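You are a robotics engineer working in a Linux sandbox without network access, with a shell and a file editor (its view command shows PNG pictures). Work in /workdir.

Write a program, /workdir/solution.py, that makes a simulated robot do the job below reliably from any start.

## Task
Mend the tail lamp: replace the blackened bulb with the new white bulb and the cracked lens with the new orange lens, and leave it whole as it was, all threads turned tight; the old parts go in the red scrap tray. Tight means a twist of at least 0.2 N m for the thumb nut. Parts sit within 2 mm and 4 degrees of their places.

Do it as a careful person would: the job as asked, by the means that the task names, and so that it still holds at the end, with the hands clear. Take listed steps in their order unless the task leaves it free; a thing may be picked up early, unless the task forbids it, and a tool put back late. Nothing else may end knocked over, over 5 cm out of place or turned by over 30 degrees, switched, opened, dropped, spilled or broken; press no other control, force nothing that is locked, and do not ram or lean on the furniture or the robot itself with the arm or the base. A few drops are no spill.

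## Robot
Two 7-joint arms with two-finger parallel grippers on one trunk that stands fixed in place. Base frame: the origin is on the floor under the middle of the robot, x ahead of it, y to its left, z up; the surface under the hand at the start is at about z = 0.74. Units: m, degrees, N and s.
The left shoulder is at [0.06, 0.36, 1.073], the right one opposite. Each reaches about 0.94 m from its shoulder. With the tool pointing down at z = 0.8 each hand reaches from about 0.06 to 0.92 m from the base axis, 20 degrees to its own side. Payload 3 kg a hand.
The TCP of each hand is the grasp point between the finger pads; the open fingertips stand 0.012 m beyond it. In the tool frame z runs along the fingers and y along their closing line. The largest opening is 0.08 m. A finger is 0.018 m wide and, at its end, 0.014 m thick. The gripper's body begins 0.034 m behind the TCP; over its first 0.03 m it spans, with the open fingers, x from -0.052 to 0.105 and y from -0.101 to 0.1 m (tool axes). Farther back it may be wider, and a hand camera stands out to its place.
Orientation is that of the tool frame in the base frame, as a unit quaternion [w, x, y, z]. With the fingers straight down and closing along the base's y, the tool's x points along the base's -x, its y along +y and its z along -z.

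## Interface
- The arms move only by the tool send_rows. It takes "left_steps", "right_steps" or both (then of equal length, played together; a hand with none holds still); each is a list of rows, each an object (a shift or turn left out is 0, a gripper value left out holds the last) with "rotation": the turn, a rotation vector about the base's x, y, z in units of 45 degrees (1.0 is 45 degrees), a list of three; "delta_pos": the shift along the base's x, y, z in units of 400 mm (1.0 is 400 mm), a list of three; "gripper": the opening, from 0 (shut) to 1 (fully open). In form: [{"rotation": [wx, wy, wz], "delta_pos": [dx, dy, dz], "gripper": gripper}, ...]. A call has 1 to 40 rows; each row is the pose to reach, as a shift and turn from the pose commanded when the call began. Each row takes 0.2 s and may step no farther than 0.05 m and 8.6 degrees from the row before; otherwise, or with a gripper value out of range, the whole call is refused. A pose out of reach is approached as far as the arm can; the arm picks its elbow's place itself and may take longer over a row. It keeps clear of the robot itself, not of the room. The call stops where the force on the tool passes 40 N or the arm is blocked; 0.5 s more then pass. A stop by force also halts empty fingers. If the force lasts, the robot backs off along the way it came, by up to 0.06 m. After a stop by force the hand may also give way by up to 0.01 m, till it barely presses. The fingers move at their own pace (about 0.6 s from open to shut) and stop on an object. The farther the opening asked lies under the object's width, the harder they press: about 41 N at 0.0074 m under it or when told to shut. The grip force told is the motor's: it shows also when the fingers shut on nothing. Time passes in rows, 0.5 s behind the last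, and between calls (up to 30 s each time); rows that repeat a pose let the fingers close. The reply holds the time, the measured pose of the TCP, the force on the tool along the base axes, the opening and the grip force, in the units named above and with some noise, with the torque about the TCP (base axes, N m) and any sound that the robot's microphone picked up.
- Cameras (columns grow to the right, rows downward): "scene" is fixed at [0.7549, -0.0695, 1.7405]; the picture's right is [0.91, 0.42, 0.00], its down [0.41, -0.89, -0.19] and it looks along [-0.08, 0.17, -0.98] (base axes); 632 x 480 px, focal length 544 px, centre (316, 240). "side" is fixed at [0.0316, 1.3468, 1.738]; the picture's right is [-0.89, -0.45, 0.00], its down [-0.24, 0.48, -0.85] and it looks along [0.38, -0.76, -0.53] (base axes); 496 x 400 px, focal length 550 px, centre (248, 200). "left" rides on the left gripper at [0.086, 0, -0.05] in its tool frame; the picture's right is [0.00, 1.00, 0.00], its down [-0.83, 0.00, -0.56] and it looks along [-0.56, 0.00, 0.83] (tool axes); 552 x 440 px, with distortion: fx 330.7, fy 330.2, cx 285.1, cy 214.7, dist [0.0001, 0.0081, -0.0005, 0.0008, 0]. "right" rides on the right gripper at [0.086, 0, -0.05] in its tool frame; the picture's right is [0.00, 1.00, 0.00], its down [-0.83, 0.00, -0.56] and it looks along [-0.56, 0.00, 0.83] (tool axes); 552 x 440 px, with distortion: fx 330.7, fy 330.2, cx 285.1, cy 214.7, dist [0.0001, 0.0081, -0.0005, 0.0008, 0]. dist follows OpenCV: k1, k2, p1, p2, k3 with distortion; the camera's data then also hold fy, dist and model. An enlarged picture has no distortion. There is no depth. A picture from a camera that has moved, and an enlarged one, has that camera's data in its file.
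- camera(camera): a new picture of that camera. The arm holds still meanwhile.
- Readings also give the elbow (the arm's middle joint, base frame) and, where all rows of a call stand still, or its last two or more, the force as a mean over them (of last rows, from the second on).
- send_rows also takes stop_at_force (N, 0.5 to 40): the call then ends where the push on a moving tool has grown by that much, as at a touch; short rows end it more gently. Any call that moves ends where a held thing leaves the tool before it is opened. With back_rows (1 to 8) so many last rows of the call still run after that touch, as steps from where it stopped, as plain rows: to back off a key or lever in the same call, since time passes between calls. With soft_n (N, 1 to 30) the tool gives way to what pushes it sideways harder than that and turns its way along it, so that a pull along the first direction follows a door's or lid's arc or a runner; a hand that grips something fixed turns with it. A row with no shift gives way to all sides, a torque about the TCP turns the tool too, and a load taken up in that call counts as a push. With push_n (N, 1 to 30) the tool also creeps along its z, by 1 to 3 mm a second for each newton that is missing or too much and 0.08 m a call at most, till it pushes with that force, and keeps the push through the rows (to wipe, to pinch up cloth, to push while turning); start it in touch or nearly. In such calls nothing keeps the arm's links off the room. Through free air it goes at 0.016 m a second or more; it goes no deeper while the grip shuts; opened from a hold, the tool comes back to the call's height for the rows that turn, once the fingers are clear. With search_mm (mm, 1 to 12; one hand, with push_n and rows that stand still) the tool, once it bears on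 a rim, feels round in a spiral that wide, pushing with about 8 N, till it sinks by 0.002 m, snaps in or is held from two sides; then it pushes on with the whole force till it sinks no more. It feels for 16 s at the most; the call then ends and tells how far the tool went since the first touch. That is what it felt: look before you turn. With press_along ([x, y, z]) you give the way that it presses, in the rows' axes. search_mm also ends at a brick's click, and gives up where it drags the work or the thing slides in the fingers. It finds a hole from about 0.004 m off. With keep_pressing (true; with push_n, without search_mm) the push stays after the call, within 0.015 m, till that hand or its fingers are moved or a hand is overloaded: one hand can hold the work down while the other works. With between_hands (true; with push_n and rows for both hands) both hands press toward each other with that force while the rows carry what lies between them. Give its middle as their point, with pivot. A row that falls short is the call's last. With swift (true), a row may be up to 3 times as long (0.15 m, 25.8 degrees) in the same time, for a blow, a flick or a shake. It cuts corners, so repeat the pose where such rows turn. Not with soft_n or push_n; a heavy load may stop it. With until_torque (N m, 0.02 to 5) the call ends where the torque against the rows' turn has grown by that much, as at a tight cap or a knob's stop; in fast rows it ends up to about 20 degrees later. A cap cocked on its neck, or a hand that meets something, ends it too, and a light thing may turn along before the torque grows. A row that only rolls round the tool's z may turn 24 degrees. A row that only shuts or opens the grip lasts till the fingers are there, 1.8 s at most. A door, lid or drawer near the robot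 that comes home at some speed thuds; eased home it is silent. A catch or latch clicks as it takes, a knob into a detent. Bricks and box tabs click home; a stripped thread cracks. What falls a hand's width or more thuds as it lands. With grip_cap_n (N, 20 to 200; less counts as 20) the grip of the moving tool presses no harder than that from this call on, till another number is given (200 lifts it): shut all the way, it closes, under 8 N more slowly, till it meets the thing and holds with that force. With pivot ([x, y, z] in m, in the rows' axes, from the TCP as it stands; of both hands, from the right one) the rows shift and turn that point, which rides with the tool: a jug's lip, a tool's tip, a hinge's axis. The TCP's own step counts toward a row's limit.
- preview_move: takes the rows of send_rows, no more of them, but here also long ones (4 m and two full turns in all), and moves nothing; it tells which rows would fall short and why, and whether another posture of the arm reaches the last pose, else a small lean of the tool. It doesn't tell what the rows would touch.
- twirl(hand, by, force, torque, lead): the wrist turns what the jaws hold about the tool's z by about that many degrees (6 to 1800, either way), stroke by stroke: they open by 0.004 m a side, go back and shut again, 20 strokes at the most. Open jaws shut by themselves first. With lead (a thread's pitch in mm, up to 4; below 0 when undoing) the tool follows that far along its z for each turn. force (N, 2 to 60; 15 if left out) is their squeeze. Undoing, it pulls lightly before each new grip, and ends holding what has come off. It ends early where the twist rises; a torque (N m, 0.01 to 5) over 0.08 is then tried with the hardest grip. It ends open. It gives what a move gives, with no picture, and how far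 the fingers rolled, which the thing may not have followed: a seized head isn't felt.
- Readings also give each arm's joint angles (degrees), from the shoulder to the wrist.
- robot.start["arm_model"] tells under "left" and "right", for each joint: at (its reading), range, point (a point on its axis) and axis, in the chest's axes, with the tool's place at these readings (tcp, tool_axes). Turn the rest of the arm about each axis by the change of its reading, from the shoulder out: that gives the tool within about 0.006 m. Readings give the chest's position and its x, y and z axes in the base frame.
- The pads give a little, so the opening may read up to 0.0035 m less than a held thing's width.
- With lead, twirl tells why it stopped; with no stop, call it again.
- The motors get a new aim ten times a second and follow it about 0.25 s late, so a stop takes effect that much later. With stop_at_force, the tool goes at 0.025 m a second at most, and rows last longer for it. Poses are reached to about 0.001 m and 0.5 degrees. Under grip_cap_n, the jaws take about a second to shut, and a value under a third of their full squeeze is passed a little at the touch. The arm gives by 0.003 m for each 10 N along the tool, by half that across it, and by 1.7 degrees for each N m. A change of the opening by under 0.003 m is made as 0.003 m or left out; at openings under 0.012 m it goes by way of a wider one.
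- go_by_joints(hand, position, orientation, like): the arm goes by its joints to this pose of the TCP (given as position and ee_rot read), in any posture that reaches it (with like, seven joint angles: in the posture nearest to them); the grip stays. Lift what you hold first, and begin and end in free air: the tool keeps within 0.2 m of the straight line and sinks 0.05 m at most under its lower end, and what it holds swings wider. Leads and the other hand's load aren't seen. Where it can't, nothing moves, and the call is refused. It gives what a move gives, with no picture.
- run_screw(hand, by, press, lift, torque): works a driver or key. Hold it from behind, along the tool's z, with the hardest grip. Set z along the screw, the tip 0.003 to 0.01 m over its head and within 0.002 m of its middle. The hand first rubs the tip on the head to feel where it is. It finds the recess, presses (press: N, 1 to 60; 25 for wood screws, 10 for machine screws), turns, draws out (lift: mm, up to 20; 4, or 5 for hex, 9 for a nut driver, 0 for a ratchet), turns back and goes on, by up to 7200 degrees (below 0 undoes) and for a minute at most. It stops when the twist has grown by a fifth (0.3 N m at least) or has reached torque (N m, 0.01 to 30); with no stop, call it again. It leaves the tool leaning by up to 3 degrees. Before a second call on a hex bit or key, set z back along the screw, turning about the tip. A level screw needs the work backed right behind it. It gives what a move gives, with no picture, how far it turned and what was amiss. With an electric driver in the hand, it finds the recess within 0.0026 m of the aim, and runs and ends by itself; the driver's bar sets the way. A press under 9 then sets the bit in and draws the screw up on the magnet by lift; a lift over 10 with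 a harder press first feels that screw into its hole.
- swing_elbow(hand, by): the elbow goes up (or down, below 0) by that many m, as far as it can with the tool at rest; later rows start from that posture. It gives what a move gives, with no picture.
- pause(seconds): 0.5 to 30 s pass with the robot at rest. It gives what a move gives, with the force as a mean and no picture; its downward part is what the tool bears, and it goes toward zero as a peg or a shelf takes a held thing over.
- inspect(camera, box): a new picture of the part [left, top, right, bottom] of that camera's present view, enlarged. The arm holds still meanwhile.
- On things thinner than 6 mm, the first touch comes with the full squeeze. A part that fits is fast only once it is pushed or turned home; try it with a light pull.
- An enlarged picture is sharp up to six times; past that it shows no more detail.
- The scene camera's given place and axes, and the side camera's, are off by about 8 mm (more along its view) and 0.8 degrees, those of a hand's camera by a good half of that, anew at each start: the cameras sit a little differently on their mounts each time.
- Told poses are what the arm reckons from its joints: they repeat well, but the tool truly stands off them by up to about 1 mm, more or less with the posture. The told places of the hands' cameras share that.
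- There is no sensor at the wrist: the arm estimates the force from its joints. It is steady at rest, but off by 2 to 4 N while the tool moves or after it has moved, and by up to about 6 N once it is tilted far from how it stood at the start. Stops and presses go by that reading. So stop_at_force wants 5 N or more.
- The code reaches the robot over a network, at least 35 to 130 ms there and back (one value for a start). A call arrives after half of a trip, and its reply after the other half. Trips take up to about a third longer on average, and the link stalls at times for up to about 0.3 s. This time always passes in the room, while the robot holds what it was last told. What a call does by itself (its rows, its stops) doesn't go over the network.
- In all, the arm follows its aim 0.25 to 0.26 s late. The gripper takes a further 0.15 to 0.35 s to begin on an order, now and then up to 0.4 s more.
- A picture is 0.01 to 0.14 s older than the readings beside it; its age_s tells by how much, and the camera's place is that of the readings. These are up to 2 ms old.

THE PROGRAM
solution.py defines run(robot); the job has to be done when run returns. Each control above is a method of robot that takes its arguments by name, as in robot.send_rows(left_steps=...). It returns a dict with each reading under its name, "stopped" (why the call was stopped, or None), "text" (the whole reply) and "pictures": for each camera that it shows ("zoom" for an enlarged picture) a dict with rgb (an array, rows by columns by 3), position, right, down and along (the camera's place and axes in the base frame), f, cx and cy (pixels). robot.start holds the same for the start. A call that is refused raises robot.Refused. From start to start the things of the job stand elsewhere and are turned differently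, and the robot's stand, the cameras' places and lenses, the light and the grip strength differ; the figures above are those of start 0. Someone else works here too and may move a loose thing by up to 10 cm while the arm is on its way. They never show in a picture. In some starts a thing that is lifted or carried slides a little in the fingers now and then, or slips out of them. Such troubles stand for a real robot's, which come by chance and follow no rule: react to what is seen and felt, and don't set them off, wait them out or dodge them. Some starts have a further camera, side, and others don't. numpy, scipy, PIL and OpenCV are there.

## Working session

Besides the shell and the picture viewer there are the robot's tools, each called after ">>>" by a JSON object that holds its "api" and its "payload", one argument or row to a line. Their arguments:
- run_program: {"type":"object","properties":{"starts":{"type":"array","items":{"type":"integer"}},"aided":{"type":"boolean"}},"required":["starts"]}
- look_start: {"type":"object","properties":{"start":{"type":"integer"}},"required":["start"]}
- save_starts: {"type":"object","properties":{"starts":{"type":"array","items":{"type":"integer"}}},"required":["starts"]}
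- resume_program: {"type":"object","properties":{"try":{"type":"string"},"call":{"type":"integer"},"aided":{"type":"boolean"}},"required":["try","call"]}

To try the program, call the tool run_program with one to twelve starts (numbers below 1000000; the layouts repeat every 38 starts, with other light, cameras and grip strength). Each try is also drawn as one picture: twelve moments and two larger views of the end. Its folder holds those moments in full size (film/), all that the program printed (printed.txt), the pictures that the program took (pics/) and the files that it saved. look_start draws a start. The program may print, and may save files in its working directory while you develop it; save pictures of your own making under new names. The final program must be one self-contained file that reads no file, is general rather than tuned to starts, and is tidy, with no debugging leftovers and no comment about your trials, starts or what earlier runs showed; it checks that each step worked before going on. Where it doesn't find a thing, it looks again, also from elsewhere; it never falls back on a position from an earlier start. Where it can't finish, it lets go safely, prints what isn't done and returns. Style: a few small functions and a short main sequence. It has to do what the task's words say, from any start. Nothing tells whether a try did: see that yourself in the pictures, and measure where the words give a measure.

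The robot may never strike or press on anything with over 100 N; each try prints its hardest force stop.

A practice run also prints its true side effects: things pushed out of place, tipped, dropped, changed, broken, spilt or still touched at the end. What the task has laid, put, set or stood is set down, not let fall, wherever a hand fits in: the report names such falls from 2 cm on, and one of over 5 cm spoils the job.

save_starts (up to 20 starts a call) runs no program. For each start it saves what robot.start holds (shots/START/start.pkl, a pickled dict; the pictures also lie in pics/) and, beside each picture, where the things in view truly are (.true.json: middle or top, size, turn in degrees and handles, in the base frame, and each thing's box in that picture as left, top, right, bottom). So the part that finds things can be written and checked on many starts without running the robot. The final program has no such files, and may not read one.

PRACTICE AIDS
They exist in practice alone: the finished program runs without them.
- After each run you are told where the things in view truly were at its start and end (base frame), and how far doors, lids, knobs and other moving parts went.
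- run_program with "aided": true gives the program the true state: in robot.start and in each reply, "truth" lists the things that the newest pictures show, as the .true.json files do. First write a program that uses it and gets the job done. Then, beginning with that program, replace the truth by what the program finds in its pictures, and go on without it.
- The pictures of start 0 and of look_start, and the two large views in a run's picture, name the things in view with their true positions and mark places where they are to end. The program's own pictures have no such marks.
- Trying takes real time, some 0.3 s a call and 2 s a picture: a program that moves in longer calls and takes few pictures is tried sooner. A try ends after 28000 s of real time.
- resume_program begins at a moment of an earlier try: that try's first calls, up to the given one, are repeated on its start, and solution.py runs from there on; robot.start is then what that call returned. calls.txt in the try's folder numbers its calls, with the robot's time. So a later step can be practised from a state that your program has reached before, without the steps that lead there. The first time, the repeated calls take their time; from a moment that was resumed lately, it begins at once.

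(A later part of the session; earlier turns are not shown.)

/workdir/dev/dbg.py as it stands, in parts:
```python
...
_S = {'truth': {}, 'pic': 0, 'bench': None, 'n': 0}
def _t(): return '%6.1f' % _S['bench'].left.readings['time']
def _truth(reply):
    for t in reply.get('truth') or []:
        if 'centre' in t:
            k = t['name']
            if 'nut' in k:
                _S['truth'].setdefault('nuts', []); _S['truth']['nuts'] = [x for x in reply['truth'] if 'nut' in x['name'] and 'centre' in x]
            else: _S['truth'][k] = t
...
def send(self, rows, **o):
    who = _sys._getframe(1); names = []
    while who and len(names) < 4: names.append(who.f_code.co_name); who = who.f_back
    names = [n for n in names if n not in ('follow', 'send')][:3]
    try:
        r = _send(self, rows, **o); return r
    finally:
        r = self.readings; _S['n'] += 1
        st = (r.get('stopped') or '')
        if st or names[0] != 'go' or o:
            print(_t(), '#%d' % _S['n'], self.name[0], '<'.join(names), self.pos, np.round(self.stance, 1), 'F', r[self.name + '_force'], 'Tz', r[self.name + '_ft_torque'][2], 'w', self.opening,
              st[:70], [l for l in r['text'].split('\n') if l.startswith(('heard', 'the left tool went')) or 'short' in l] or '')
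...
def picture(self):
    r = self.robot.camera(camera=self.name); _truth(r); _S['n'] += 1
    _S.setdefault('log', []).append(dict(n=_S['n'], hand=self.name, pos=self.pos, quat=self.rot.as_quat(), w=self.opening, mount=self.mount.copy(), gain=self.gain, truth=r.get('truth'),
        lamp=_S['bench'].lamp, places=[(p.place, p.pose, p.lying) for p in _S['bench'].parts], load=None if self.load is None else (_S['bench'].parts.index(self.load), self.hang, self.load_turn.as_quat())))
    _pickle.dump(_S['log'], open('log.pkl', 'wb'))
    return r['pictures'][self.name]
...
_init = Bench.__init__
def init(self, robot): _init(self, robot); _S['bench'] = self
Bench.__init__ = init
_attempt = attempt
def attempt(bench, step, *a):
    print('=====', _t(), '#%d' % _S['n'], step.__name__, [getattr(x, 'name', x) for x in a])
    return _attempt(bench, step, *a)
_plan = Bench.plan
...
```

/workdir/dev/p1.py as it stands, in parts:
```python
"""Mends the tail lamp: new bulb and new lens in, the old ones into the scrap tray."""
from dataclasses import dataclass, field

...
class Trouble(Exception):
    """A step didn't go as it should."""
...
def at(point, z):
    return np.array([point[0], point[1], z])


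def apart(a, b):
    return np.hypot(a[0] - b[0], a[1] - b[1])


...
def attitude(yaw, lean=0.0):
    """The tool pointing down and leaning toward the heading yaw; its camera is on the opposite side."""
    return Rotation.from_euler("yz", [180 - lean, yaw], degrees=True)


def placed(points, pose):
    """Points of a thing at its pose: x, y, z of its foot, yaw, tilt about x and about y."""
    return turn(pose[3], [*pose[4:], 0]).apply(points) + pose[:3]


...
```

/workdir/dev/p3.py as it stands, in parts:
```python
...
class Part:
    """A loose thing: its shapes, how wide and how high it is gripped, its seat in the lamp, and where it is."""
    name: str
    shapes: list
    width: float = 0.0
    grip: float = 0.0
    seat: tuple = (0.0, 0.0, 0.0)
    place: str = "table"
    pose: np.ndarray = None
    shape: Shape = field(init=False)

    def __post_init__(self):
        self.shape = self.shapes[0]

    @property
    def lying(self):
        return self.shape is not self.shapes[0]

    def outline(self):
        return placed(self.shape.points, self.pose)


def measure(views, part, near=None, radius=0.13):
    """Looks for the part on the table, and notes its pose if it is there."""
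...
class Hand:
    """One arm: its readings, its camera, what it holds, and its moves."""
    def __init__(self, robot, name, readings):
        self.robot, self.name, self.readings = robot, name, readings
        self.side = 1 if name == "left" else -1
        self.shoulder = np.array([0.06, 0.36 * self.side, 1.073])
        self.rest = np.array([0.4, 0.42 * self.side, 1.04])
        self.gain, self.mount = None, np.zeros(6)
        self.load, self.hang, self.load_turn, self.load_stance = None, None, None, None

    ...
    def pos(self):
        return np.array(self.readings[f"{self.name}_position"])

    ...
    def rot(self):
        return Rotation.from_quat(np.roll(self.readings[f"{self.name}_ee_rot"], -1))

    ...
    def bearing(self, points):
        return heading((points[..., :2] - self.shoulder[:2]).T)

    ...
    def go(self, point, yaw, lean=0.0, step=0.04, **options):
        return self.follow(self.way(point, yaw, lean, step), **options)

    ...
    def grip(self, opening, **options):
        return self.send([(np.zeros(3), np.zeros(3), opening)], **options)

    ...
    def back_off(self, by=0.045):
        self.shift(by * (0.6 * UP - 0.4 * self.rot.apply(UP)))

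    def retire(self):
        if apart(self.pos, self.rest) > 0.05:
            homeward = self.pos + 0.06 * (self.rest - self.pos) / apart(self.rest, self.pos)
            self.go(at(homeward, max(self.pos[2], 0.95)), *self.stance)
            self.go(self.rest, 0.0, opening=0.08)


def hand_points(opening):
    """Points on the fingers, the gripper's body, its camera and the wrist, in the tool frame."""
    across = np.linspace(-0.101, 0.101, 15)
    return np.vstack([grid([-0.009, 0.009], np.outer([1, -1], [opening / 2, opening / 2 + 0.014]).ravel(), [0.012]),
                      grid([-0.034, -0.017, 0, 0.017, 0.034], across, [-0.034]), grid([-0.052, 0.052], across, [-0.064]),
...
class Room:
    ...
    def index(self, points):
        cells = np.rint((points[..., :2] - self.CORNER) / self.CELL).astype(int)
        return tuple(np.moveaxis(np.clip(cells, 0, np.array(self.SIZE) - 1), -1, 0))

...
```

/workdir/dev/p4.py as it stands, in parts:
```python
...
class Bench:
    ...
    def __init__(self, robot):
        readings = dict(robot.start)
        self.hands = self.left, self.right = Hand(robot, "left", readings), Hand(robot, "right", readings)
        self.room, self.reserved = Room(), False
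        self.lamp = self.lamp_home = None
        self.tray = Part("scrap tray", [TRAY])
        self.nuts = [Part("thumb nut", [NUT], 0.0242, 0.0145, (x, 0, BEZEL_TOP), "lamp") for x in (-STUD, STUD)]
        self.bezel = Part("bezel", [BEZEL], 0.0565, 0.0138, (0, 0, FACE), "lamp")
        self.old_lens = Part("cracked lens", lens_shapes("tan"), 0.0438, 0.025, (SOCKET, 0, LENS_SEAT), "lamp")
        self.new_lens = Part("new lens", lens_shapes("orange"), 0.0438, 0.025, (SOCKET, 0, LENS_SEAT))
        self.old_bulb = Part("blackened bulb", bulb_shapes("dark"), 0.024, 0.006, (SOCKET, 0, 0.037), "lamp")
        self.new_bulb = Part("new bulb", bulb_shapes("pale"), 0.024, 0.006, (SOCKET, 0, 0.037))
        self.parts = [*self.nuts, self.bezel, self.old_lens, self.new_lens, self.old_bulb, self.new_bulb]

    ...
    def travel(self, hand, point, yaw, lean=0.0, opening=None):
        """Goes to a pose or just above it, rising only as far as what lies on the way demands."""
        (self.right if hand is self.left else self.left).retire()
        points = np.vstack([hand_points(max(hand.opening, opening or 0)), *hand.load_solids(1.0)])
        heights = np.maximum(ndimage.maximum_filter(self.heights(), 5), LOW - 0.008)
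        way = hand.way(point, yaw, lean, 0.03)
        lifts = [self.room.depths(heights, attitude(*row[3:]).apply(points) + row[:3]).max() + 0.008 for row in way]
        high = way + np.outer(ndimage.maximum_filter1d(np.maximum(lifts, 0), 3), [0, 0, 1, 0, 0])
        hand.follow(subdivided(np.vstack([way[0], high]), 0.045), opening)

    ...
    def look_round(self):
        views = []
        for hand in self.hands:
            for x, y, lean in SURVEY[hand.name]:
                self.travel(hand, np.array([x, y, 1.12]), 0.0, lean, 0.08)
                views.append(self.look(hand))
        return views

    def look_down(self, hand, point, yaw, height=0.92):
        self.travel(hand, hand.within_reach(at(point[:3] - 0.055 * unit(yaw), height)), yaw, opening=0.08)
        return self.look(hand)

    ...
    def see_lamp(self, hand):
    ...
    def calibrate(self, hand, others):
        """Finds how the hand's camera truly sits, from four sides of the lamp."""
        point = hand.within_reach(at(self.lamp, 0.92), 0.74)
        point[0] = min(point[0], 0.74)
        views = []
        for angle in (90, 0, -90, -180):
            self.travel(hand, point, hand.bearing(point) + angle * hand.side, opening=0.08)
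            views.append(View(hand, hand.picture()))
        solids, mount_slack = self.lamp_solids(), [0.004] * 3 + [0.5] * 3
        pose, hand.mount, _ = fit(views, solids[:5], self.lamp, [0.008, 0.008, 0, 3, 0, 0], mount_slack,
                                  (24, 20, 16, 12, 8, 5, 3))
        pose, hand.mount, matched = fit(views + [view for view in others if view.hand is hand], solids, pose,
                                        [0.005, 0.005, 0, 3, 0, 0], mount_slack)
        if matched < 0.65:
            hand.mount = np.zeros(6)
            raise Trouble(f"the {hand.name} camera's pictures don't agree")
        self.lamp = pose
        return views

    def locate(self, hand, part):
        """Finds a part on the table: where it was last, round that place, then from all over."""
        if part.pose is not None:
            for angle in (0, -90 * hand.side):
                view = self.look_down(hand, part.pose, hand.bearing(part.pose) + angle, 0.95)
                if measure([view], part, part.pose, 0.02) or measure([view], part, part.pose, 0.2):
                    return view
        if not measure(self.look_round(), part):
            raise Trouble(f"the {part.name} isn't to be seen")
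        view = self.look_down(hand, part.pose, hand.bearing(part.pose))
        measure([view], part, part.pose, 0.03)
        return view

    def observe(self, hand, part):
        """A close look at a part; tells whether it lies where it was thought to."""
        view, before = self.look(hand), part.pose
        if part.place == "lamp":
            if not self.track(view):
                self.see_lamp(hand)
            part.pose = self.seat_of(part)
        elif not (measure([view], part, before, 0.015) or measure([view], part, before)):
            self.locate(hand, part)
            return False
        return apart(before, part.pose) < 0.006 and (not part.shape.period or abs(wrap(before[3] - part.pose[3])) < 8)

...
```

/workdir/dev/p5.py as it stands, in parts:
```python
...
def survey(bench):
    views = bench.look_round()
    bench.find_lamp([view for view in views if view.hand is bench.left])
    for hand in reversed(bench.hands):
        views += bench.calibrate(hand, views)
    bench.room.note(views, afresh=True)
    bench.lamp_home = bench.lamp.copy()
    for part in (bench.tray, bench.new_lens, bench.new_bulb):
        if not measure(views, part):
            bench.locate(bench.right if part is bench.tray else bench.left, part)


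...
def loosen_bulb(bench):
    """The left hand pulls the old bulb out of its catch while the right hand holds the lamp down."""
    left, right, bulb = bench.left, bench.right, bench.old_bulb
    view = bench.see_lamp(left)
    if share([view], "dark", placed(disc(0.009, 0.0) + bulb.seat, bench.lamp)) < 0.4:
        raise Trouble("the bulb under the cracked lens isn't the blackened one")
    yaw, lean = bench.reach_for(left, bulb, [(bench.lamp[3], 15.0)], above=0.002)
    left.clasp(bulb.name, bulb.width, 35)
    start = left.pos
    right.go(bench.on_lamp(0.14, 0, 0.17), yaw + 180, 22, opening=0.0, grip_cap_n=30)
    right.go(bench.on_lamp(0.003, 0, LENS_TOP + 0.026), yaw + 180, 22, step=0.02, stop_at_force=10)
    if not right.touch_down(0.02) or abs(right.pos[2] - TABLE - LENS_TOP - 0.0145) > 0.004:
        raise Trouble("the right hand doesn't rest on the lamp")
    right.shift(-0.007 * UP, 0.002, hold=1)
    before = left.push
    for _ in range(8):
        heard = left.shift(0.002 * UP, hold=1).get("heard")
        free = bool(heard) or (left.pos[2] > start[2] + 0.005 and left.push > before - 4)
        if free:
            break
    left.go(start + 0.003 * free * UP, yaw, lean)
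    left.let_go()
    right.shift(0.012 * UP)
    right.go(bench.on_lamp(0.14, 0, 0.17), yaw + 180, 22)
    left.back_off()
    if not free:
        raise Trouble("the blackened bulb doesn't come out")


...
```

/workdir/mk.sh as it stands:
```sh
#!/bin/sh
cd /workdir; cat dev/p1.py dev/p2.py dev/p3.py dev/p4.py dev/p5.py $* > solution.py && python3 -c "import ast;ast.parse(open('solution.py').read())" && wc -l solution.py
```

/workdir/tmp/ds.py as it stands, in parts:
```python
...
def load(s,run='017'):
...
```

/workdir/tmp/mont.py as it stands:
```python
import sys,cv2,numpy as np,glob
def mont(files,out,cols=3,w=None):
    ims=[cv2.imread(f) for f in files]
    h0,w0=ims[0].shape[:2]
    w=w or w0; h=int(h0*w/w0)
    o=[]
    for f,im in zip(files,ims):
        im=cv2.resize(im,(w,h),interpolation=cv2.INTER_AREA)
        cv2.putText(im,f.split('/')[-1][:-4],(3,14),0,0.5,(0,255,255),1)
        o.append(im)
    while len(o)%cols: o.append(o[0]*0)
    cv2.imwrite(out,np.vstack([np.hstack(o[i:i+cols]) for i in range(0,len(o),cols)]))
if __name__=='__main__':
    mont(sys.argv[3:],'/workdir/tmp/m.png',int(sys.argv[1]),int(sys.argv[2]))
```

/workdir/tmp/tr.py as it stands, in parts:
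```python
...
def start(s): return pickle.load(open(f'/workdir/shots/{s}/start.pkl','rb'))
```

```bash
cd /workdir && sed -n '160,166p' runs/018_start35/calls.txt | cut -c1-200; grep -n -E "^(R near|R over|touch|press|pull|bulb)" runs/016_start35/printed.txt | cut -c1-260
cat > dev/x1.py <<'E'

def run(robot):
    rd = dict(robot.start); L, R = Hand(robot,'left',rd), Hand(robot,'right',rd)
    lamp = np.array([0.5745,0.024,0.74,-100.2,0,0]); on = lambda *a: placed(np.array(a,float), lamp); u = lamp[3]
    def info(tag): print(tag, 'L', L.pos, np.round(L.stance,1), rd['left_joint angles'], rd['left_elbow'], '\n   R', R.pos, np.round(R.stance,1), rd['right_joint angles'], rd['right_elbow'])
    def prev(H, pts, yaw, lean):
        rows = [{'delta_pos': ((p-H.pos)/0.4).tolist(), 'rotation': ((attitude(yaw,lean)*H.rot.inv()).as_rotvec(degrees=True)/45).tolist()} for p in pts]
        r = robot.preview_move(**{H.name+'_steps': rows}); return r['text']
    info('start')
    R.go(on(0.14,0,0.17), u+180, 22, opening=0.0); info('staged')
    robot.camera(camera='side'); robot.camera(camera='scene')
    ss = np.arange(0.12,-0.021,-0.01)
    print(prev(R, [on(s,0,0.077) for s in ss], u+180, 22))
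    L.grip(0.04)
    for ll in (0,15,30):
        L.go(on(-0.062,0,0.047), u, ll); info('lean %d'%ll)
        for rl in (15,22,30,40):
            t = prev(R, [on(s,0,0.077) for s in ss], u+180, rl)
            print(ll, rl, t[:200].replace('\n',' '))
    robot.camera(camera='side'); robot.camera(camera='scene')
E
cat dev/p1.py dev/p2.py dev/p3.py dev/x1.py > solution.py
```

```text
160 420.9 s send_rows
161 421.6 s send_rows
162 423.4 s send_rows
163 426.4 s send_rows
164 428.7 s send_rows
165 432.5 s send_rows
166 433.7 s send_rows
5:bulb l 515.6 [0.5816 0.0885 0.7834] -99.2 [0.  0.2] F [-0.2, -0.1, 1.0] w 0.0241 27.5 
6:R near r 518.4 [ 0.5611 -0.0366  0.8704] 80.6 [17.6 -3. ] F [0.3, 1.2, 0.0] w 0.0 3.9 
7:R over r 519.7 [0.5713 0.0206 0.8246] 80.3 [18.6 -3. ] F [-1.1, -9.4, 0.5] w 0.0 4.4 
8:touch r 520.9 [0.5714 0.0216 0.8229] 80.4 [19.1 -3. ] F [0.6, -0.3, 1.1] w 0.0 4.4 ['stopped in row 3 (right hand): the force on the tool changed by as much as was asked (hand on the other arm); the commanded pose n']
9:press r 522.2 [0.5715 0.0213 0.8168] 80.3 [18.9 -3.2] F [-0.3, 0.6, 0.2] w 0.0 3.8 
11:pull l 523.3 [0.5819 0.0908 0.7835] -99.1 [-1.7  0.5] F [-1.5, -0.8, -4.2] w 0.0239 27.3 
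13:pull l 524.3 [0.5817 0.0906 0.7855] -99.1 [-1.5  0.5] F [-0.9, -1.0, -5.3] w 0.0239 27.6 
15:pull l 525.2 [0.5821 0.0907 0.7866] -99.2 [-1.5  0.5] F [-1.0, -2.0, -6.6] w 0.0239 27.7 
17:pull l 526.2 [0.583  0.0913 0.7906] -99.0 [-1.4  0.4] F [1.1, 1.0, -2.0] w 0.0241 27.8 ['heard: pop']
```

>>> {"api": "resume_program", "payload": {
  "try": "018_start35",
  "call": 162,
  "aided": true
}}

```text
start 35: the program ran to its end; ended at 432 s after 22 calls; force stops 0; side effects: none; picture: runs/019_start35/film.png
truly, at the start (base frame, m): tail lamp body middle [0.572, 0.026, 0.766], turned -100.0 degrees; orange lens middle [0.706, 0.149, 0.76], turned 154.0 degrees; red lens middle [0.572, 0.026, 0.782], turned -100.0 degrees; white lens middle [0.562, -0.035, 0.782], turned -100.0 degrees; chrome bezel middle [0.572, 0.026, 0.773], turned -100.0 degrees; white bulb middle [0.546, 0.256, 0.751], turned 110.0 degrees; thumb nut middle [0.591, 0.131, 0.786], turned -100.0 degrees; thumb nut middle [0.554, -0.078, 0.786], turned -100.0 degrees; cracked lens middle [0.583, 0.087, 0.782], turned -100.0 degrees; red scrap tray inside top [0.67, -0.255, 0.744], turned -90.0 degrees; red scrap tray middle [0.67, -0.255, 0.755], turned -90.0 degrees; drilled block middle [0.69, 0.335, 0.749], turned -90.0 degrees; tail lamp leaflet middle [0.92, -0.062, 0.873], turned -90.0 degrees
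truly, at the end (base frame, m): tail lamp body middle [0.574, 0.025, 0.766], turned -100.0 degrees; orange lens middle [0.706, 0.149, 0.76], turned 154.0 degrees; red lens middle [0.574, 0.025, 0.782], turned -100.0 degrees; white lens middle [0.563, -0.036, 0.782], turned -100.0 degrees; chrome bezel middle [0.524, 0.414, 0.745], turned -101.0 degrees; white bulb middle [0.546, 0.256, 0.751], turned 110.0 degrees; thumb nut middle [0.584, 0.308, 0.747], turned -113.0 degrees; thumb nut middle [0.494, -0.203, 0.747], turned -52.0 degrees; blackened bulb middle [0.585, 0.086, 0.768], turned -100.0 degrees; cracked lens middle [0.669, -0.241, 0.764], turned 0.0 degrees; red scrap tray inside top [0.67, -0.255, 0.744], turned -90.0 degrees; red scrap tray middle [0.67, -0.255, 0.755], turned -90.0 degrees; drilled block middle [0.69, 0.335, 0.749], turned -90.0 degrees; tail lamp leaflet middle [0.92, -0.062, 0.873], turned -90.0 degrees
ld fall short: row 1, 2, 3, 4, 5, 6, 7, 8, 9, 10, 11, 12, 13, 14, 15 (row 1: the arm would meet the other arm; short by 0.053 m and 0.0 degrees; no clear posture reaches the last pose fr
0 30 right hand would fall short: row 1, 2, 3, 4, 5, 6, 7, 8, 9, 10, 11, 12, 13, 14, 15 (row 1: the arm would meet the other arm; short by 0.013 m and 1.0 degrees; no clear posture reaches the last pose fr
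0 40 right hand would fall short: row 6, 7, 8, 9, 10, 11, 12, 13, 14, 15 (row 6: the arm would meet the other arm; short by 0.007 m and 0.0 degrees; no clear posture reaches the last pose from here; it doe
lean 15 L [0.5856 0.0849 0.7876] [-100.5   14.9] [-108.5, -48.4, 131.6, 113.5, 72.0, 50.4, -122.7] [0.2052, 0.1209, 1.2421] 
   R [ 0.5498 -0.1139  0.9098] [79.9 22.4] [-92.5, -25.9, 115.2, 130.4, 67.2, 45.1, -104.9] [0.142, -0.1941, 1.3419]
15 15 right hand would fall short: row 1, 2, 3, 4, 5, 6, 7, 8, 9, 10, 11, 12, 13, 14, 15 (row 1: the arm would meet the other arm; short by 0.024 m and 2.0 degrees; no clear posture reaches the last pose fr
15 22 right hand would fall short: row 1, 2, 3, 4, 5, 6, 7, 8, 9, 10, 11, 12, 13, 14, 15 (row 1: the arm would meet the other arm; short by 0.016 m and 0.0 degrees; no clear posture reaches the last pose fr
15 30 right hand would fall short: row 4, 5, 6, 7, 8, 9, 10, 11, 12, 13, 14, 15 (row 4: the arm would meet the other arm; short by 0.007 m and 0.0 degrees; no clear posture reaches the last pose from here; 
15 40 right hand would fall short: row 8, 9, 10, 11, 12, 13, 14, 15 (row 8: the arm would meet the other arm; short by 0.006 m and 0.0 degrees; another posture of the arm reaches the last pose)
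lean 30 L [0.5855 0.085  0.7865] [-100.1   29.9] [-117.2, -45.7, 136.4, 113.7, 82.0, 57.8, -133.9] [0.2329, 0.147, 1.2509] 
   R [ 0.5499 -0.1139  0.9097] [79.9 22.4] [-92.5, -25.9, 115.2, 130.4, 67.2, 45.1, -104.9] [0.142, -0.1941, 1.3419]
30 15 right hand would fall short: row 12, 13, 14, 15 (row 12: the arm would meet the other arm; short by 0.009 m and 0.0 degrees; no clear posture reaches the last pose from here; it does with the tool tur
30 22 right hand would fall short: row 10, 11, 12, 13, 14, 15 (row 10: the arm would meet the other arm; short by 0.01 m and 0.0 degrees; another posture of the arm reaches the last pose)
30 30 right hand would fall short: row 12, 13, 14, 15 (row 12: the arm would meet the other arm; short by 0.01 m and 0.0 degrees; another posture of the arm reaches the last pose)
30 40 every row is in reach
```

```bash
cd /workdir && cut -c1-330 runs/019_start35/printed.txt | head -20; ls runs/019_start35/pics; python3 tmp/mont.py 2 632 $(ls runs/019_start35/pics/*_s*.png | tail -4); python3 -c "
import pickle,json
s=pickle.load(open('shots/0/start.pkl','rb')); print(json.dumps(s['arm_model']['left'],default=lambda a:a.tolist()))"
```

```text
start L [0.5854 0.0846 0.7851] [-100.1   15.1] [-108.8, -48.6, 131.9, 113.3, 72.2, 50.6, -122.4] [0.2059, 0.1209, 1.2409] 
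   R [ 0.3999 -0.4196  1.04  ] [ 0.2 -0.2] [-65.6, -54.4, 50.7, 153.5, 41.1, 73.3, -44.7] [0.0249, -0.1271, 1.299]
staged L [0.5853 0.0846 0.7851] [-100.1   15.2] [-108.8, -48.5, 131.9, 113.3, 72.3, 50.6, -122.5] [0.2059, 0.1209, 1.2409] 
   R [ 0.55   -0.1134  0.9097] [80.  22.2] [-92.4, -26.0, 115.2, 130.3, 66.9, 45.2, -104.8] [0.142, -0.1931, 1.3409]
right hand would fall short: row 1, 2, 3, 4, 5, 6, 7, 8, 9, 10, 11, 12, 13, 14, 15 (row 1: the arm would meet the other arm; short by 0.012 m and 0.0 degrees; no clear posture reaches the last pose from here; it does with the tool turned by [12.0, 8.0, 4.0] degrees about the base axes)
lean 0 L [0.5862 0.085  0.7867] [-100.3    0. ] [-100.4, -54.4, 126.0, 111.8, 61.0, 48.7, -109.5] [0.177, 0.092, 1.218] 
   R [ 0.55   -0.1139  0.9096] [79.9 22.3] [-92.5, -25.9, 115.2, 130.4, 67.1, 45.1, -104.9] [0.142, -0.1941, 1.3419]
0 15 right hand would fall short: row 1, 2, 3, 4, 5, 6, 7, 8, 9, 10, 11, 12, 13, 14, 15 (row 1: the arm would meet the other arm; short by 0.064 m and 5.0 degrees; no clear posture reaches the last pose fr
0 22 right hand would fall short: row 1, 2, 3, 4, 5, 6, 7, 8, 9, 10, 11, 12, 13, 14, 15 (row 1: the arm would meet the other arm; short by 0.053 m and 0.0 degrees; no clear posture reaches the last pose fr
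0 30 right hand would fall short: row 1, 2, 3, 4, 5, 6, 7, 8, 9, 10, 11, 12, 13, 14, 15 (row 1: the arm would meet the other arm; short by 0.013 m and 1.0 degrees; no clear posture reaches the last pose fr
0 40 right hand would fall short: row 6, 7, 8, 9, 10, 11, 12, 13, 14, 15 (row 6: the arm would meet the other arm; short by 0.007 m and 0.0 degrees; no clear posture reaches the last pose from here; it doe
lean 15 L [0.5856 0.0849 0.7876] [-100.5   14.9] [-108.5, -48.4, 131.6, 113.5, 72.0, 50.4, -122.7] [0.2052, 0.1209, 1.2421] 
   R [ 0.5498 -0.1139  0.9098] [79.9 22.4] [-92.5, -25.9, 115.2, 130.4, 67.2, 45.1, -104.9] [0.142, -0.1941, 1.3419]
15 15 right hand would fall short: row 1, 2, 3, 4, 5, 6, 7, 8, 9, 10, 11, 12, 13, 14, 15 (row 1: the arm would meet the other arm; short by 0.024 m and 2.0 degrees; no clear posture reaches the last pose fr
15 22 right hand would fall short: row 1, 2, 3, 4, 5, 6, 7, 8, 9, 10, 11, 12, 13, 14, 15 (row 1: the arm would meet the other arm; short by 0.016 m and 0.0 degrees; no clear posture reaches the last pose fr
15 30 right hand would fall short: row 4, 5, 6, 7, 8, 9, 10, 11, 12, 13, 14, 15 (row 4: the arm would meet the other arm; short by 0.007 m and 0.0 degrees; no clear posture reaches the last pose from here; 
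15 40 right hand would fall short: row 8, 9, 10, 11, 12, 13, 14, 15 (row 8: the arm would meet the other arm; short by 0.006 m and 0.0 degrees; another posture of the arm reaches the last pose)
lean 30 L [0.5855 0.085  0.7865] [-100.1   29.9] [-117.2, -45.7, 136.4, 113.7, 82.0, 57.8, -133.9] [0.2329, 0.147, 1.2509] 
   R [ 0.5499 -0.1139  0.9097] [79.9 22.4] [-92.5, -25.9, 115.2, 130.4, 67.2, 45.1, -104.9] [0.142, -0.1941, 1.3419]
30 15 right hand would fall short: row 12, 13, 14, 15 (row 12: the arm would meet the other arm; short by 0.009 m and 0.0 degrees; no clear posture reaches the last pose from here; it does with the tool tur
200_side.json
200_side.png
201_scene.json
201_scene.png
219_side.json
219_side.png
220_scene.json
220_scene.png
{"at": [5.19, -8.21, 3.75, 136.23, 0.68, 51.94, 8.44], "range": [[-164.0, 164.0], [-99.0, 99.0], [-164.0, 164.0], [6.0, 174.0], [-164.0, 164.0], [-33.0, 179.0], [-209.0, 119.0]], "point": [[0.06, 0.36, 0.0], [0.06, 0.36, 0.0], [0.0151, 0.3641, 0.3128], [0.0957, 0.3513, 0.3245], [0.445, 0.2982, 0.1529], [0.445, 0.2982, 0.1529], [0.5321, 0.2852, 0.0459]], "axis": [[0.0, 0.0, -1.0], [0.0905, 0.9959, 0.0], [0.1422, -0.0129, -0.9897], [0.1548, 0.9879, 0.0093], [-0.779, 0.1162, 0.6161], [0.1476, 0.9891, 0.0], [-0.0004, 0.0001, 1.0]], "slides": [false, false, false, false, false, false, false], "tcp": [0.5321, 0.2852, -0.0541], "tool_axes": [[-1.0, 0.0008, -0.0004], [0.0008, 1.0, -0.0001], [0.0004, -0.0001, -1.0]]}
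```

View /workdir/tmp/m.png

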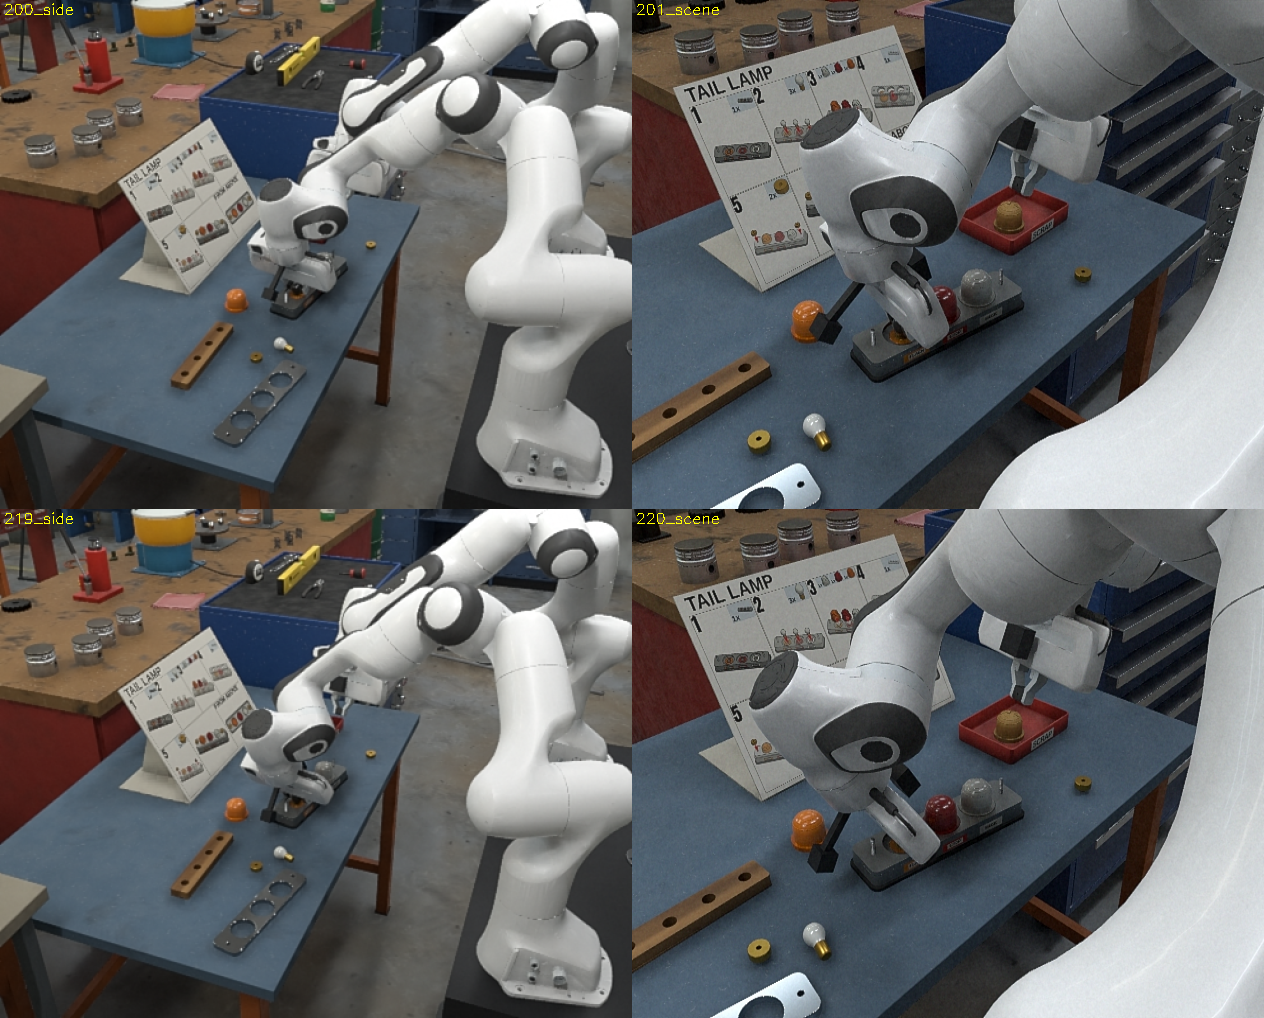

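```bash
cd /workdir && cat > dev/x1.py <<'E'

def run(robot):
    rd = dict(robot.start); L, R = Hand(robot,'left',rd), Hand(robot,'right',rd)
    lamp = np.array([0.5745,0.024,0.74,-100.2,0,0]); on = lambda *a: placed(np.array(a,float), lamp); u = lamp[3]
    def info(tag,H): print(tag, rd['time'], H.name, H.pos, np.round(H.stance,1), rd[H.name+'_joint angles'], rd[H.name+'_elbow'])
    def prev(H, ss, yaw, lean):
        rows = [{'delta_pos': ((on(s,0,0.077)-H.pos)/0.4).tolist(), 'rotation': ((attitude(yaw,lean)*H.rot.inv()).as_rotvec(degrees=True)/45).tolist()} for s in ss]
        t = robot.preview_move(**{H.name+'_steps': rows})['text']
        import re; m = re.search(r'row (\d+)', t); return 'first short s=%.3f'%ss[int(m.group(1))-1] if m else 'all'
    L.grip(0.04); L.back_off(0.08)
    for H in (L,R):
        for k in range(2):
            r = robot.swing_elbow(hand=H.name, by=0.3); rd.update(r); info('swung',H); print([l for l in r['text'].split('\n') if 'elbow' in l and not l.startswith(('left_','right_'))], r['stopped'])
    R.go(on(0.14,0,0.17), u+180, 22, opening=0.0); info('staged',R)
    r = robot.swing_elbow(hand='right', by=0.3); rd.update(r); info('swung',R)
    ss = np.arange(0.06,-0.036,-0.005)
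    for ll in (0,15,22,28):
        L.go(on(-0.062,0,0.047), u, ll); info('lean %d'%ll,L)
        print([(rl, prev(R, ss, u+180, rl)) for rl in (10,15,22,28)])
    robot.camera(camera='side'); robot.camera(camera='scene')
E
cat dev/p1.py dev/p2.py dev/p3.py dev/x1.py > solution.py
```

```text
(no output)
```

>>> {"api": "resume_program", "payload": {
  "try": "018_start35",
  "call": 162,
  "aided": true
}}

```text
start 35: the program ran to its end; ended at 440 s after 30 calls; force stops 0; side effects: none; picture: runs/020_start35/film.png
truly, at the start (base frame, m): tail lamp body middle [0.572, 0.026, 0.766], turned -100.0 degrees; orange lens middle [0.706, 0.149, 0.76], turned 154.0 degrees; red lens middle [0.572, 0.026, 0.782], turned -100.0 degrees; white lens middle [0.562, -0.035, 0.782], turned -100.0 degrees; chrome bezel middle [0.572, 0.026, 0.773], turned -100.0 degrees; white bulb middle [0.546, 0.256, 0.751], turned 110.0 degrees; thumb nut middle [0.591, 0.131, 0.786], turned -100.0 degrees; thumb nut middle [0.554, -0.078, 0.786], turned -100.0 degrees; cracked lens middle [0.583, 0.087, 0.782], turned -100.0 degrees; red scrap tray inside top [0.67, -0.255, 0.744], turned -90.0 degrees; red scrap tray middle [0.67, -0.255, 0.755], turned -90.0 degrees; drilled block middle [0.69, 0.335, 0.749], turned -90.0 degrees; tail lamp leaflet middle [0.92, -0.062, 0.873], turned -90.0 degrees
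truly, at the end (base frame, m): tail lamp body middle [0.574, 0.025, 0.766], turned -100.0 degrees; orange lens middle [0.706, 0.149, 0.76], turned 154.0 degrees; red lens middle [0.574, 0.025, 0.782], turned -100.0 degrees; white lens middle [0.563, -0.036, 0.782], turned -100.0 degrees; chrome bezel middle [0.524, 0.414, 0.745], turned -101.0 degrees; white bulb middle [0.546, 0.256, 0.751], turned 110.0 degrees; thumb nut middle [0.584, 0.308, 0.747], turned -113.0 degrees; thumb nut middle [0.494, -0.203, 0.747], turned -52.0 degrees; blackened bulb middle [0.585, 0.086, 0.768], turned -100.0 degrees; cracked lens middle [0.669, -0.241, 0.764], turned 0.0 degrees; red scrap tray inside top [0.67, -0.255, 0.744], turned -90.0 degrees; red scrap tray middle [0.67, -0.255, 0.755], turned -90.0 degrees; drilled block middle [0.69, 0.335, 0.749], turned -90.0 degrees; tail lamp leaflet middle [0.92, -0.062, 0.873], turned -90.0 degrees
swung 427.1 left [0.5877 0.0933 0.8637] [-100.1   15. ] [-126.8, -27.4, 150.5, 118.5, 44.1, 41.5, -107.8] [0.218, 0.2169, 1.32]
[] None
swung 428.3 left [0.5877 0.0931 0.864 ] [-100.1   15. ] [-138.8, -25.0, 163.3, 119.3, 36.3, 38.1, -103.1] [0.23, 0.243, 1.326]
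[] None
swung 429.9 right [ 0.4    -0.42    1.0402] [ 0.2 -0.2] [-26.3, -35.9, 15.9, 156.2, 10.9, 59.3, -19.1] [-0.0388, -0.2861, 1.3751]
[] None
swung 430.8 right [ 0.3999 -0.4199  1.0402] [ 0.2 -0.1] [-26.4, -35.9, 16.0, 156.3, 11.0, 59.2, -19.2] [-0.0378, -0.2859, 1.375]
[] None
staged 433.9 right [ 0.5503 -0.1141  0.9101] [79.7 21.9] [2.6, 11.8, 22.6, 134.5, 32.6, 25.5, -83.9] [0.1981, -0.322, 1.3671]
swung 434.8 right [ 0.5502 -0.1141  0.9101] [79.6 21.9] [2.6, 11.8, 22.6, 134.5, 32.7, 25.4, -83.9] [0.1981, -0.322, 1.3671]
lean 0 436.0 left [0.5861 0.0856 0.7871] [-100.3    0.3] [-117.2, -41.4, 145.3, 114.4, 40.0, 36.3, -98.9] [0.2209, 0.15, 1.2649]
[(10, 'first short s=0.060'), (15, 'first short s=0.040'), (22, 'first short s=0.025'), (28, 'first short s=0.005')]
lean 15 437.2 left [0.585  0.0838 0.7866] [-100.6   14.8] [-122.8, -39.7, 148.4, 114.7, 58.5, 40.1, -117.3] [0.2348, 0.1679, 1.271]
[(10, 'first short s=0.045'), (15, 'first short s=0.030'), (22, 'first short s=0.005'), (28, 'first short s=-0.015')]
lean 22 438.4 left [0.5852 0.0859 0.788 ] [-100.    21.7] [-124.8, -39.6, 148.2, 114.5, 66.6, 44.5, -124.6] [0.2419, 0.1749, 1.272]
[(10, 'first short s=0.020'), (15, 'first short s=0.005'), (22, 'first short s=-0.020'), (28, 'all')]
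lean 28 439.6 left [0.5854 0.0845 0.7865] [-100.4   28.3] [-125.5, -40.5, 147.0, 114.3, 74.6, 49.4, -131.8] [0.247, 0.1763, 1.268]
[(10, 'first short s=0.005'), (15, 'first short s=-0.015'), (22, 'first short s=-0.035'), (28, 'all')]
```

```bash
cd /workdir && cut -c1-250 runs/020_start35/printed.txt
```

```text
swung 427.1 left [0.5877 0.0933 0.8637] [-100.1   15. ] [-126.8, -27.4, 150.5, 118.5, 44.1, 41.5, -107.8] [0.218, 0.2169, 1.32]
[] None
swung 428.3 left [0.5877 0.0931 0.864 ] [-100.1   15. ] [-138.8, -25.0, 163.3, 119.3, 36.3, 38.1, -103.1] [0.23, 0.243, 1.326]
[] None
swung 429.9 right [ 0.4    -0.42    1.0402] [ 0.2 -0.2] [-26.3, -35.9, 15.9, 156.2, 10.9, 59.3, -19.1] [-0.0388, -0.2861, 1.3751]
[] None
swung 430.8 right [ 0.3999 -0.4199  1.0402] [ 0.2 -0.1] [-26.4, -35.9, 16.0, 156.3, 11.0, 59.2, -19.2] [-0.0378, -0.2859, 1.375]
[] None
staged 433.9 right [ 0.5503 -0.1141  0.9101] [79.7 21.9] [2.6, 11.8, 22.6, 134.5, 32.6, 25.5, -83.9] [0.1981, -0.322, 1.3671]
swung 434.8 right [ 0.5502 -0.1141  0.9101] [79.6 21.9] [2.6, 11.8, 22.6, 134.5, 32.7, 25.4, -83.9] [0.1981, -0.322, 1.3671]
lean 0 436.0 left [0.5861 0.0856 0.7871] [-100.3    0.3] [-117.2, -41.4, 145.3, 114.4, 40.0, 36.3, -98.9] [0.2209, 0.15, 1.2649]
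[(10, 'first short s=0.060'), (15, 'first short s=0.040'), (22, 'first short s=0.025'), (28, 'first short s=0.005')]
lean 15 437.2 left [0.585  0.0838 0.7866] [-100.6   14.8] [-122.8, -39.7, 148.4, 114.7, 58.5, 40.1, -117.3] [0.2348, 0.1679, 1.271]
[(10, 'first short s=0.045'), (15, 'first short s=0.030'), (22, 'first short s=0.005'), (28, 'first short s=-0.015')]
lean 22 438.4 left [0.5852 0.0859 0.788 ] [-100.    21.7] [-124.8, -39.6, 148.2, 114.5, 66.6, 44.5, -124.6] [0.2419, 0.1749, 1.272]
[(10, 'first short s=0.020'), (15, 'first short s=0.005'), (22, 'first short s=-0.020'), (28, 'all')]
lean 28 439.6 left [0.5854 0.0845 0.7865] [-100.4   28.3] [-125.5, -40.5, 147.0, 114.3, 74.6, 49.4, -131.8] [0.247, 0.1763, 1.268]
[(10, 'first short s=0.005'), (15, 'first short s=-0.015'), (22, 'first short s=-0.035'), (28, 'all')]
```

```bash
cd /workdir && ls -l --time-style=full-iso runs/018_start35 | head; ls -l --time-style=full-iso runs/018_start35/pics | sed -n '2p;$p'; python3 - <<'E'
def sub(f,a,b,n=1):
    p=open(f).read(); assert p.count(a)>=1,(f,a); open(f,'w').write(p.replace(a,b) if n==0 else p.replace(a,b,n))
sub('dev/p3.py','''    def retire(self):
        if apart(self.pos, self.rest) > 0.05:
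            homeward = self.pos + 0.06 * (self.rest - self.pos) / apart(self.rest, self.pos)
            self.go(at(homeward, max(self.pos[2], 0.95)), *self.stance)
            self.go(self.rest, 0.0, opening=0.08)
''','''    def retire(self):
        """Goes to its place of rest, and there brings an elbow that has strayed upright again."""
        if apart(self.pos, self.rest) > 0.05:
            homeward = self.pos + 0.06 * (self.rest - self.pos) / apart(self.rest, self.pos)
            self.go(at(homeward, max(self.pos[2], 0.95)), *self.stance)
            self.go(self.rest, 0.0, opening=0.08)
        if self.askew > 15:
            with suppress(self.robot.Refused):
                self.readings.update(self.robot.go_by_joints(hand=self.name, position=self.rest.tolist(),
                                                             orientation=[0, 0, 1, 0], like=[0, -35, 0, 156, 0, 58, 0]))
''')
sub('dev/p3.py','''    @property
    def stance(self):''','''    @property
    def askew(self):
        return abs(self.readings[f"{self.name}_joint angles"][2])

    @property
    def stance(self):''')
sub('dev/p1.py','from dataclasses','from contextlib import suppress\nfrom dataclasses')
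p=open('dev/p4.py').read(); a=p.index('    def locate('); b=p.index('    def observe(')
p=p[:a]+'''    def look_near(self, hand, part):
        """Looks for a part round the place where it was last; returns the picture that shows it, or None."""
        for angle in (0, -80 * hand.side):
            view = self.look_down(hand, part.pose, hand.bearing(part.pose) + angle, 0.95)
            if measure([view], part, part.pose, 0.02) or measure([view], part, part.pose, 0.2):
                return view
        return None

    def locate(self, hand, part):
        """Finds a part on the table: near its last place, or else from all over."""
        if part.pose is not None and (view := self.look_near(hand, part)):
            return view
        for far_view in self.look_round():
            if measure([far_view], part) and (view := self.look_near(hand, part)):
                return view
        raise Trouble(f"the {part.name} isn't to be seen")

'''+p[b:]
open('dev/p4.py','w').write(p)
sub('dev/p4.py','for angle in (90, 0, -90, -180):','for angle in (80, 0, -82, -164):')
sub('dev/p4.py','''        (self.right if hand is self.left else self.left).retire()
''','''        (self.right if hand is self.left else self.left).retire()
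        if hand.askew > 70 and hand.load is None:
            hand.retire()
''')
sub('dev/p5.py','''    for part in (bench.tray, bench.new_lens, bench.new_bulb):
        if not measure(views, part):
            bench.locate(bench.right if part is bench.tray else bench.left, part)
''','''    for hand, part in ((bench.right, bench.tray), (bench.left, bench.new_lens), (bench.left, bench.new_bulb)):
        if not any(measure([view for view in views if view.hand is seer], part) for seer in (hand, hand.other)):
            bench.locate(hand, part)
''')
sub('dev/p4.py','''        self.room, self.reserved''','''        self.left.other, self.right.other = self.right, self.left
        self.room, self.reserved''')
sub('dev/p4.py','(self.right if hand is self.left else self.left).retire()','hand.other.retire()')
sub('dev/p3.py','self.gain, self.mount = None, np.zeros(6)','self.other, self.gain, self.mount = None, None, np.zeros(6)')
sub('dev/p5.py','[(bench.lamp[3], 15.0)]','[(bench.lamp[3], 22.0)]')
sub('dev/p5.py','''    view = bench.see_lamp(left)
    if share''','''    if left.askew > 30:
        left.retire()
    view = bench.see_lamp(left)
    if share''')
sub('dev/dbg.py',"'w', self.opening,","'w', self.opening, 'j3 %d' % r[self.name + '_joint angles'][2],")
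sub('dev/dbg.py','''    return _attempt(bench, step, *a)''','''    n = _S['n'] = _S['calls']
    robots = [h.robot for h in bench.hands]
    state = dict(room=np.packbits(bench.room.bare), lamp=bench.lamp, home=bench.lamp_home, parts=[(p.place, p.pose, p.lying) for p in bench.parts + [bench.tray]],
                 hands=[(h.gain, h.mount) for h in bench.hands], step=_S.get('step', 0))
    _pickle.dump(state, open('state_%02d_%d.pkl' % (state['step'], n), 'wb'))
    _S['step'] = state['step'] + 1
    if _S['step'] > _S.get('last', 99) + 1 and step.__name__ != '<lambda>': return False
    if _S['step'] <= _S.get('skip', 0): return True
    return _attempt(bench, step, *a)''')
sub('dev/dbg.py','''def init(self, robot): _init(self, robot); _S['bench'] = self''','''class _Counted:
    def __init__(s, robot): s._r = robot; s.start = dict(robot.start); s.Refused = robot.Refused
    def __getattr__(s, k):
        f = getattr(s._r, k)
        def g(**o):
            _S['calls'] += 1; r = f(**o); _S['n'] = _S['calls']
            if k == 'go_by_joints': print(_t(), '#%d' % _S['n'], 'by joints', o['hand'], _S['bench'].left.readings[o['hand'] + '_joint angles'], '->', r[o['hand'] + '_joint angles'], r['stopped'])
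            return r
        return g
_S['calls'] = 0
def init(self, robot):
    robot = _Counted(robot)
    if 'resume' in _S:
        _S['calls'] = _S['resume_call']; robot.start = robot.pause(seconds=0.5)
    _init(self, robot); _S['bench'] = self
    if 'resume' in _S:
        s = _pickle.loads(_S['resume']); _S['skip'] = s['step']
        self.room.bare = np.unpackbits(s['room'])[:self.room.bare.size].reshape(self.room.SIZE).astype(bool); self.lamp, self.lamp_home = s['lamp'], s['home']
        for p, (place, pose, lying) in zip(self.parts + [self.tray], s['parts']): p.place, p.pose, p.shape = place, pose, p.shapes[int(lying)]
        for h, (gain, mount) in zip(self.hands, s['hands']): h.gain, h.mount = gain, mount''')
sub('dev/dbg.py',"r = self.readings; _S['n'] += 1","r = self.readings")
sub('dev/dbg.py',"_truth(r); _S['n'] += 1","_truth(r)")
sub('dev/dbg.py',"if st or names[0] != 'go' or o:","if st or o or names[0] not in ('go', 'travel') or 'short' in r['text']:")
E
cat > res.sh <<'E'
#!/bin/sh
# res.sh RUN STEP [LAST]
cd /workdir; f=$(ls runs/$1/state_$(printf %02d $2)_*.pkl | tail -1); n=$(basename $f .pkl | cut -d_ -f3)
python3 -c "
print('_S[\"resume\"] =',repr(open('$f','rb').read())); print('_S[\"resume_call\"] =',$n); print('_S[\"last\"] =',${3:-99})" > tmp/res.py
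./mk.sh dev/dbg.py tmp/res.py; echo "resume $1 at call $n"
E
chmod +x res.sh; ./mk.sh dev/dbg.py
```

```text
total 1540
-rw-r--r-- 1 agent agent    5188 1970-01-01 00:00:00.000000000 +0000 calls.txt
drwxr-xr-x 2 agent agent    4096 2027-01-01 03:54:32.004673108 +0000 film
-rw-r--r-- 1 agent agent 1372394 1970-01-01 00:00:00.000000000 +0000 film.png
-rw-r--r-- 1 agent agent    2533 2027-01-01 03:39:52.177278783 +0000 heights.png
-rw-r--r-- 1 agent agent   86998 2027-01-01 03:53:13.506312928 +0000 log.pkl
drwxr-xr-x 2 agent agent    4096 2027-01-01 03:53:13.494895740 +0000 pics
-rw-r--r-- 1 agent agent   23688 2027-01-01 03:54:05.122877127 +0000 printed.txt
-rw-r--r-- 1 agent agent   57579 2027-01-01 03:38:15.709209444 +0000 solution.py
-rw-r--r-- 1 agent agent    274 1970-01-01 00:00:00.000000000 +0000 000_left.json
-rw-r--r-- 1 agent agent 337336 1970-01-01 00:00:00.000000000 +0000 271_left.png
1262 solution.py
```

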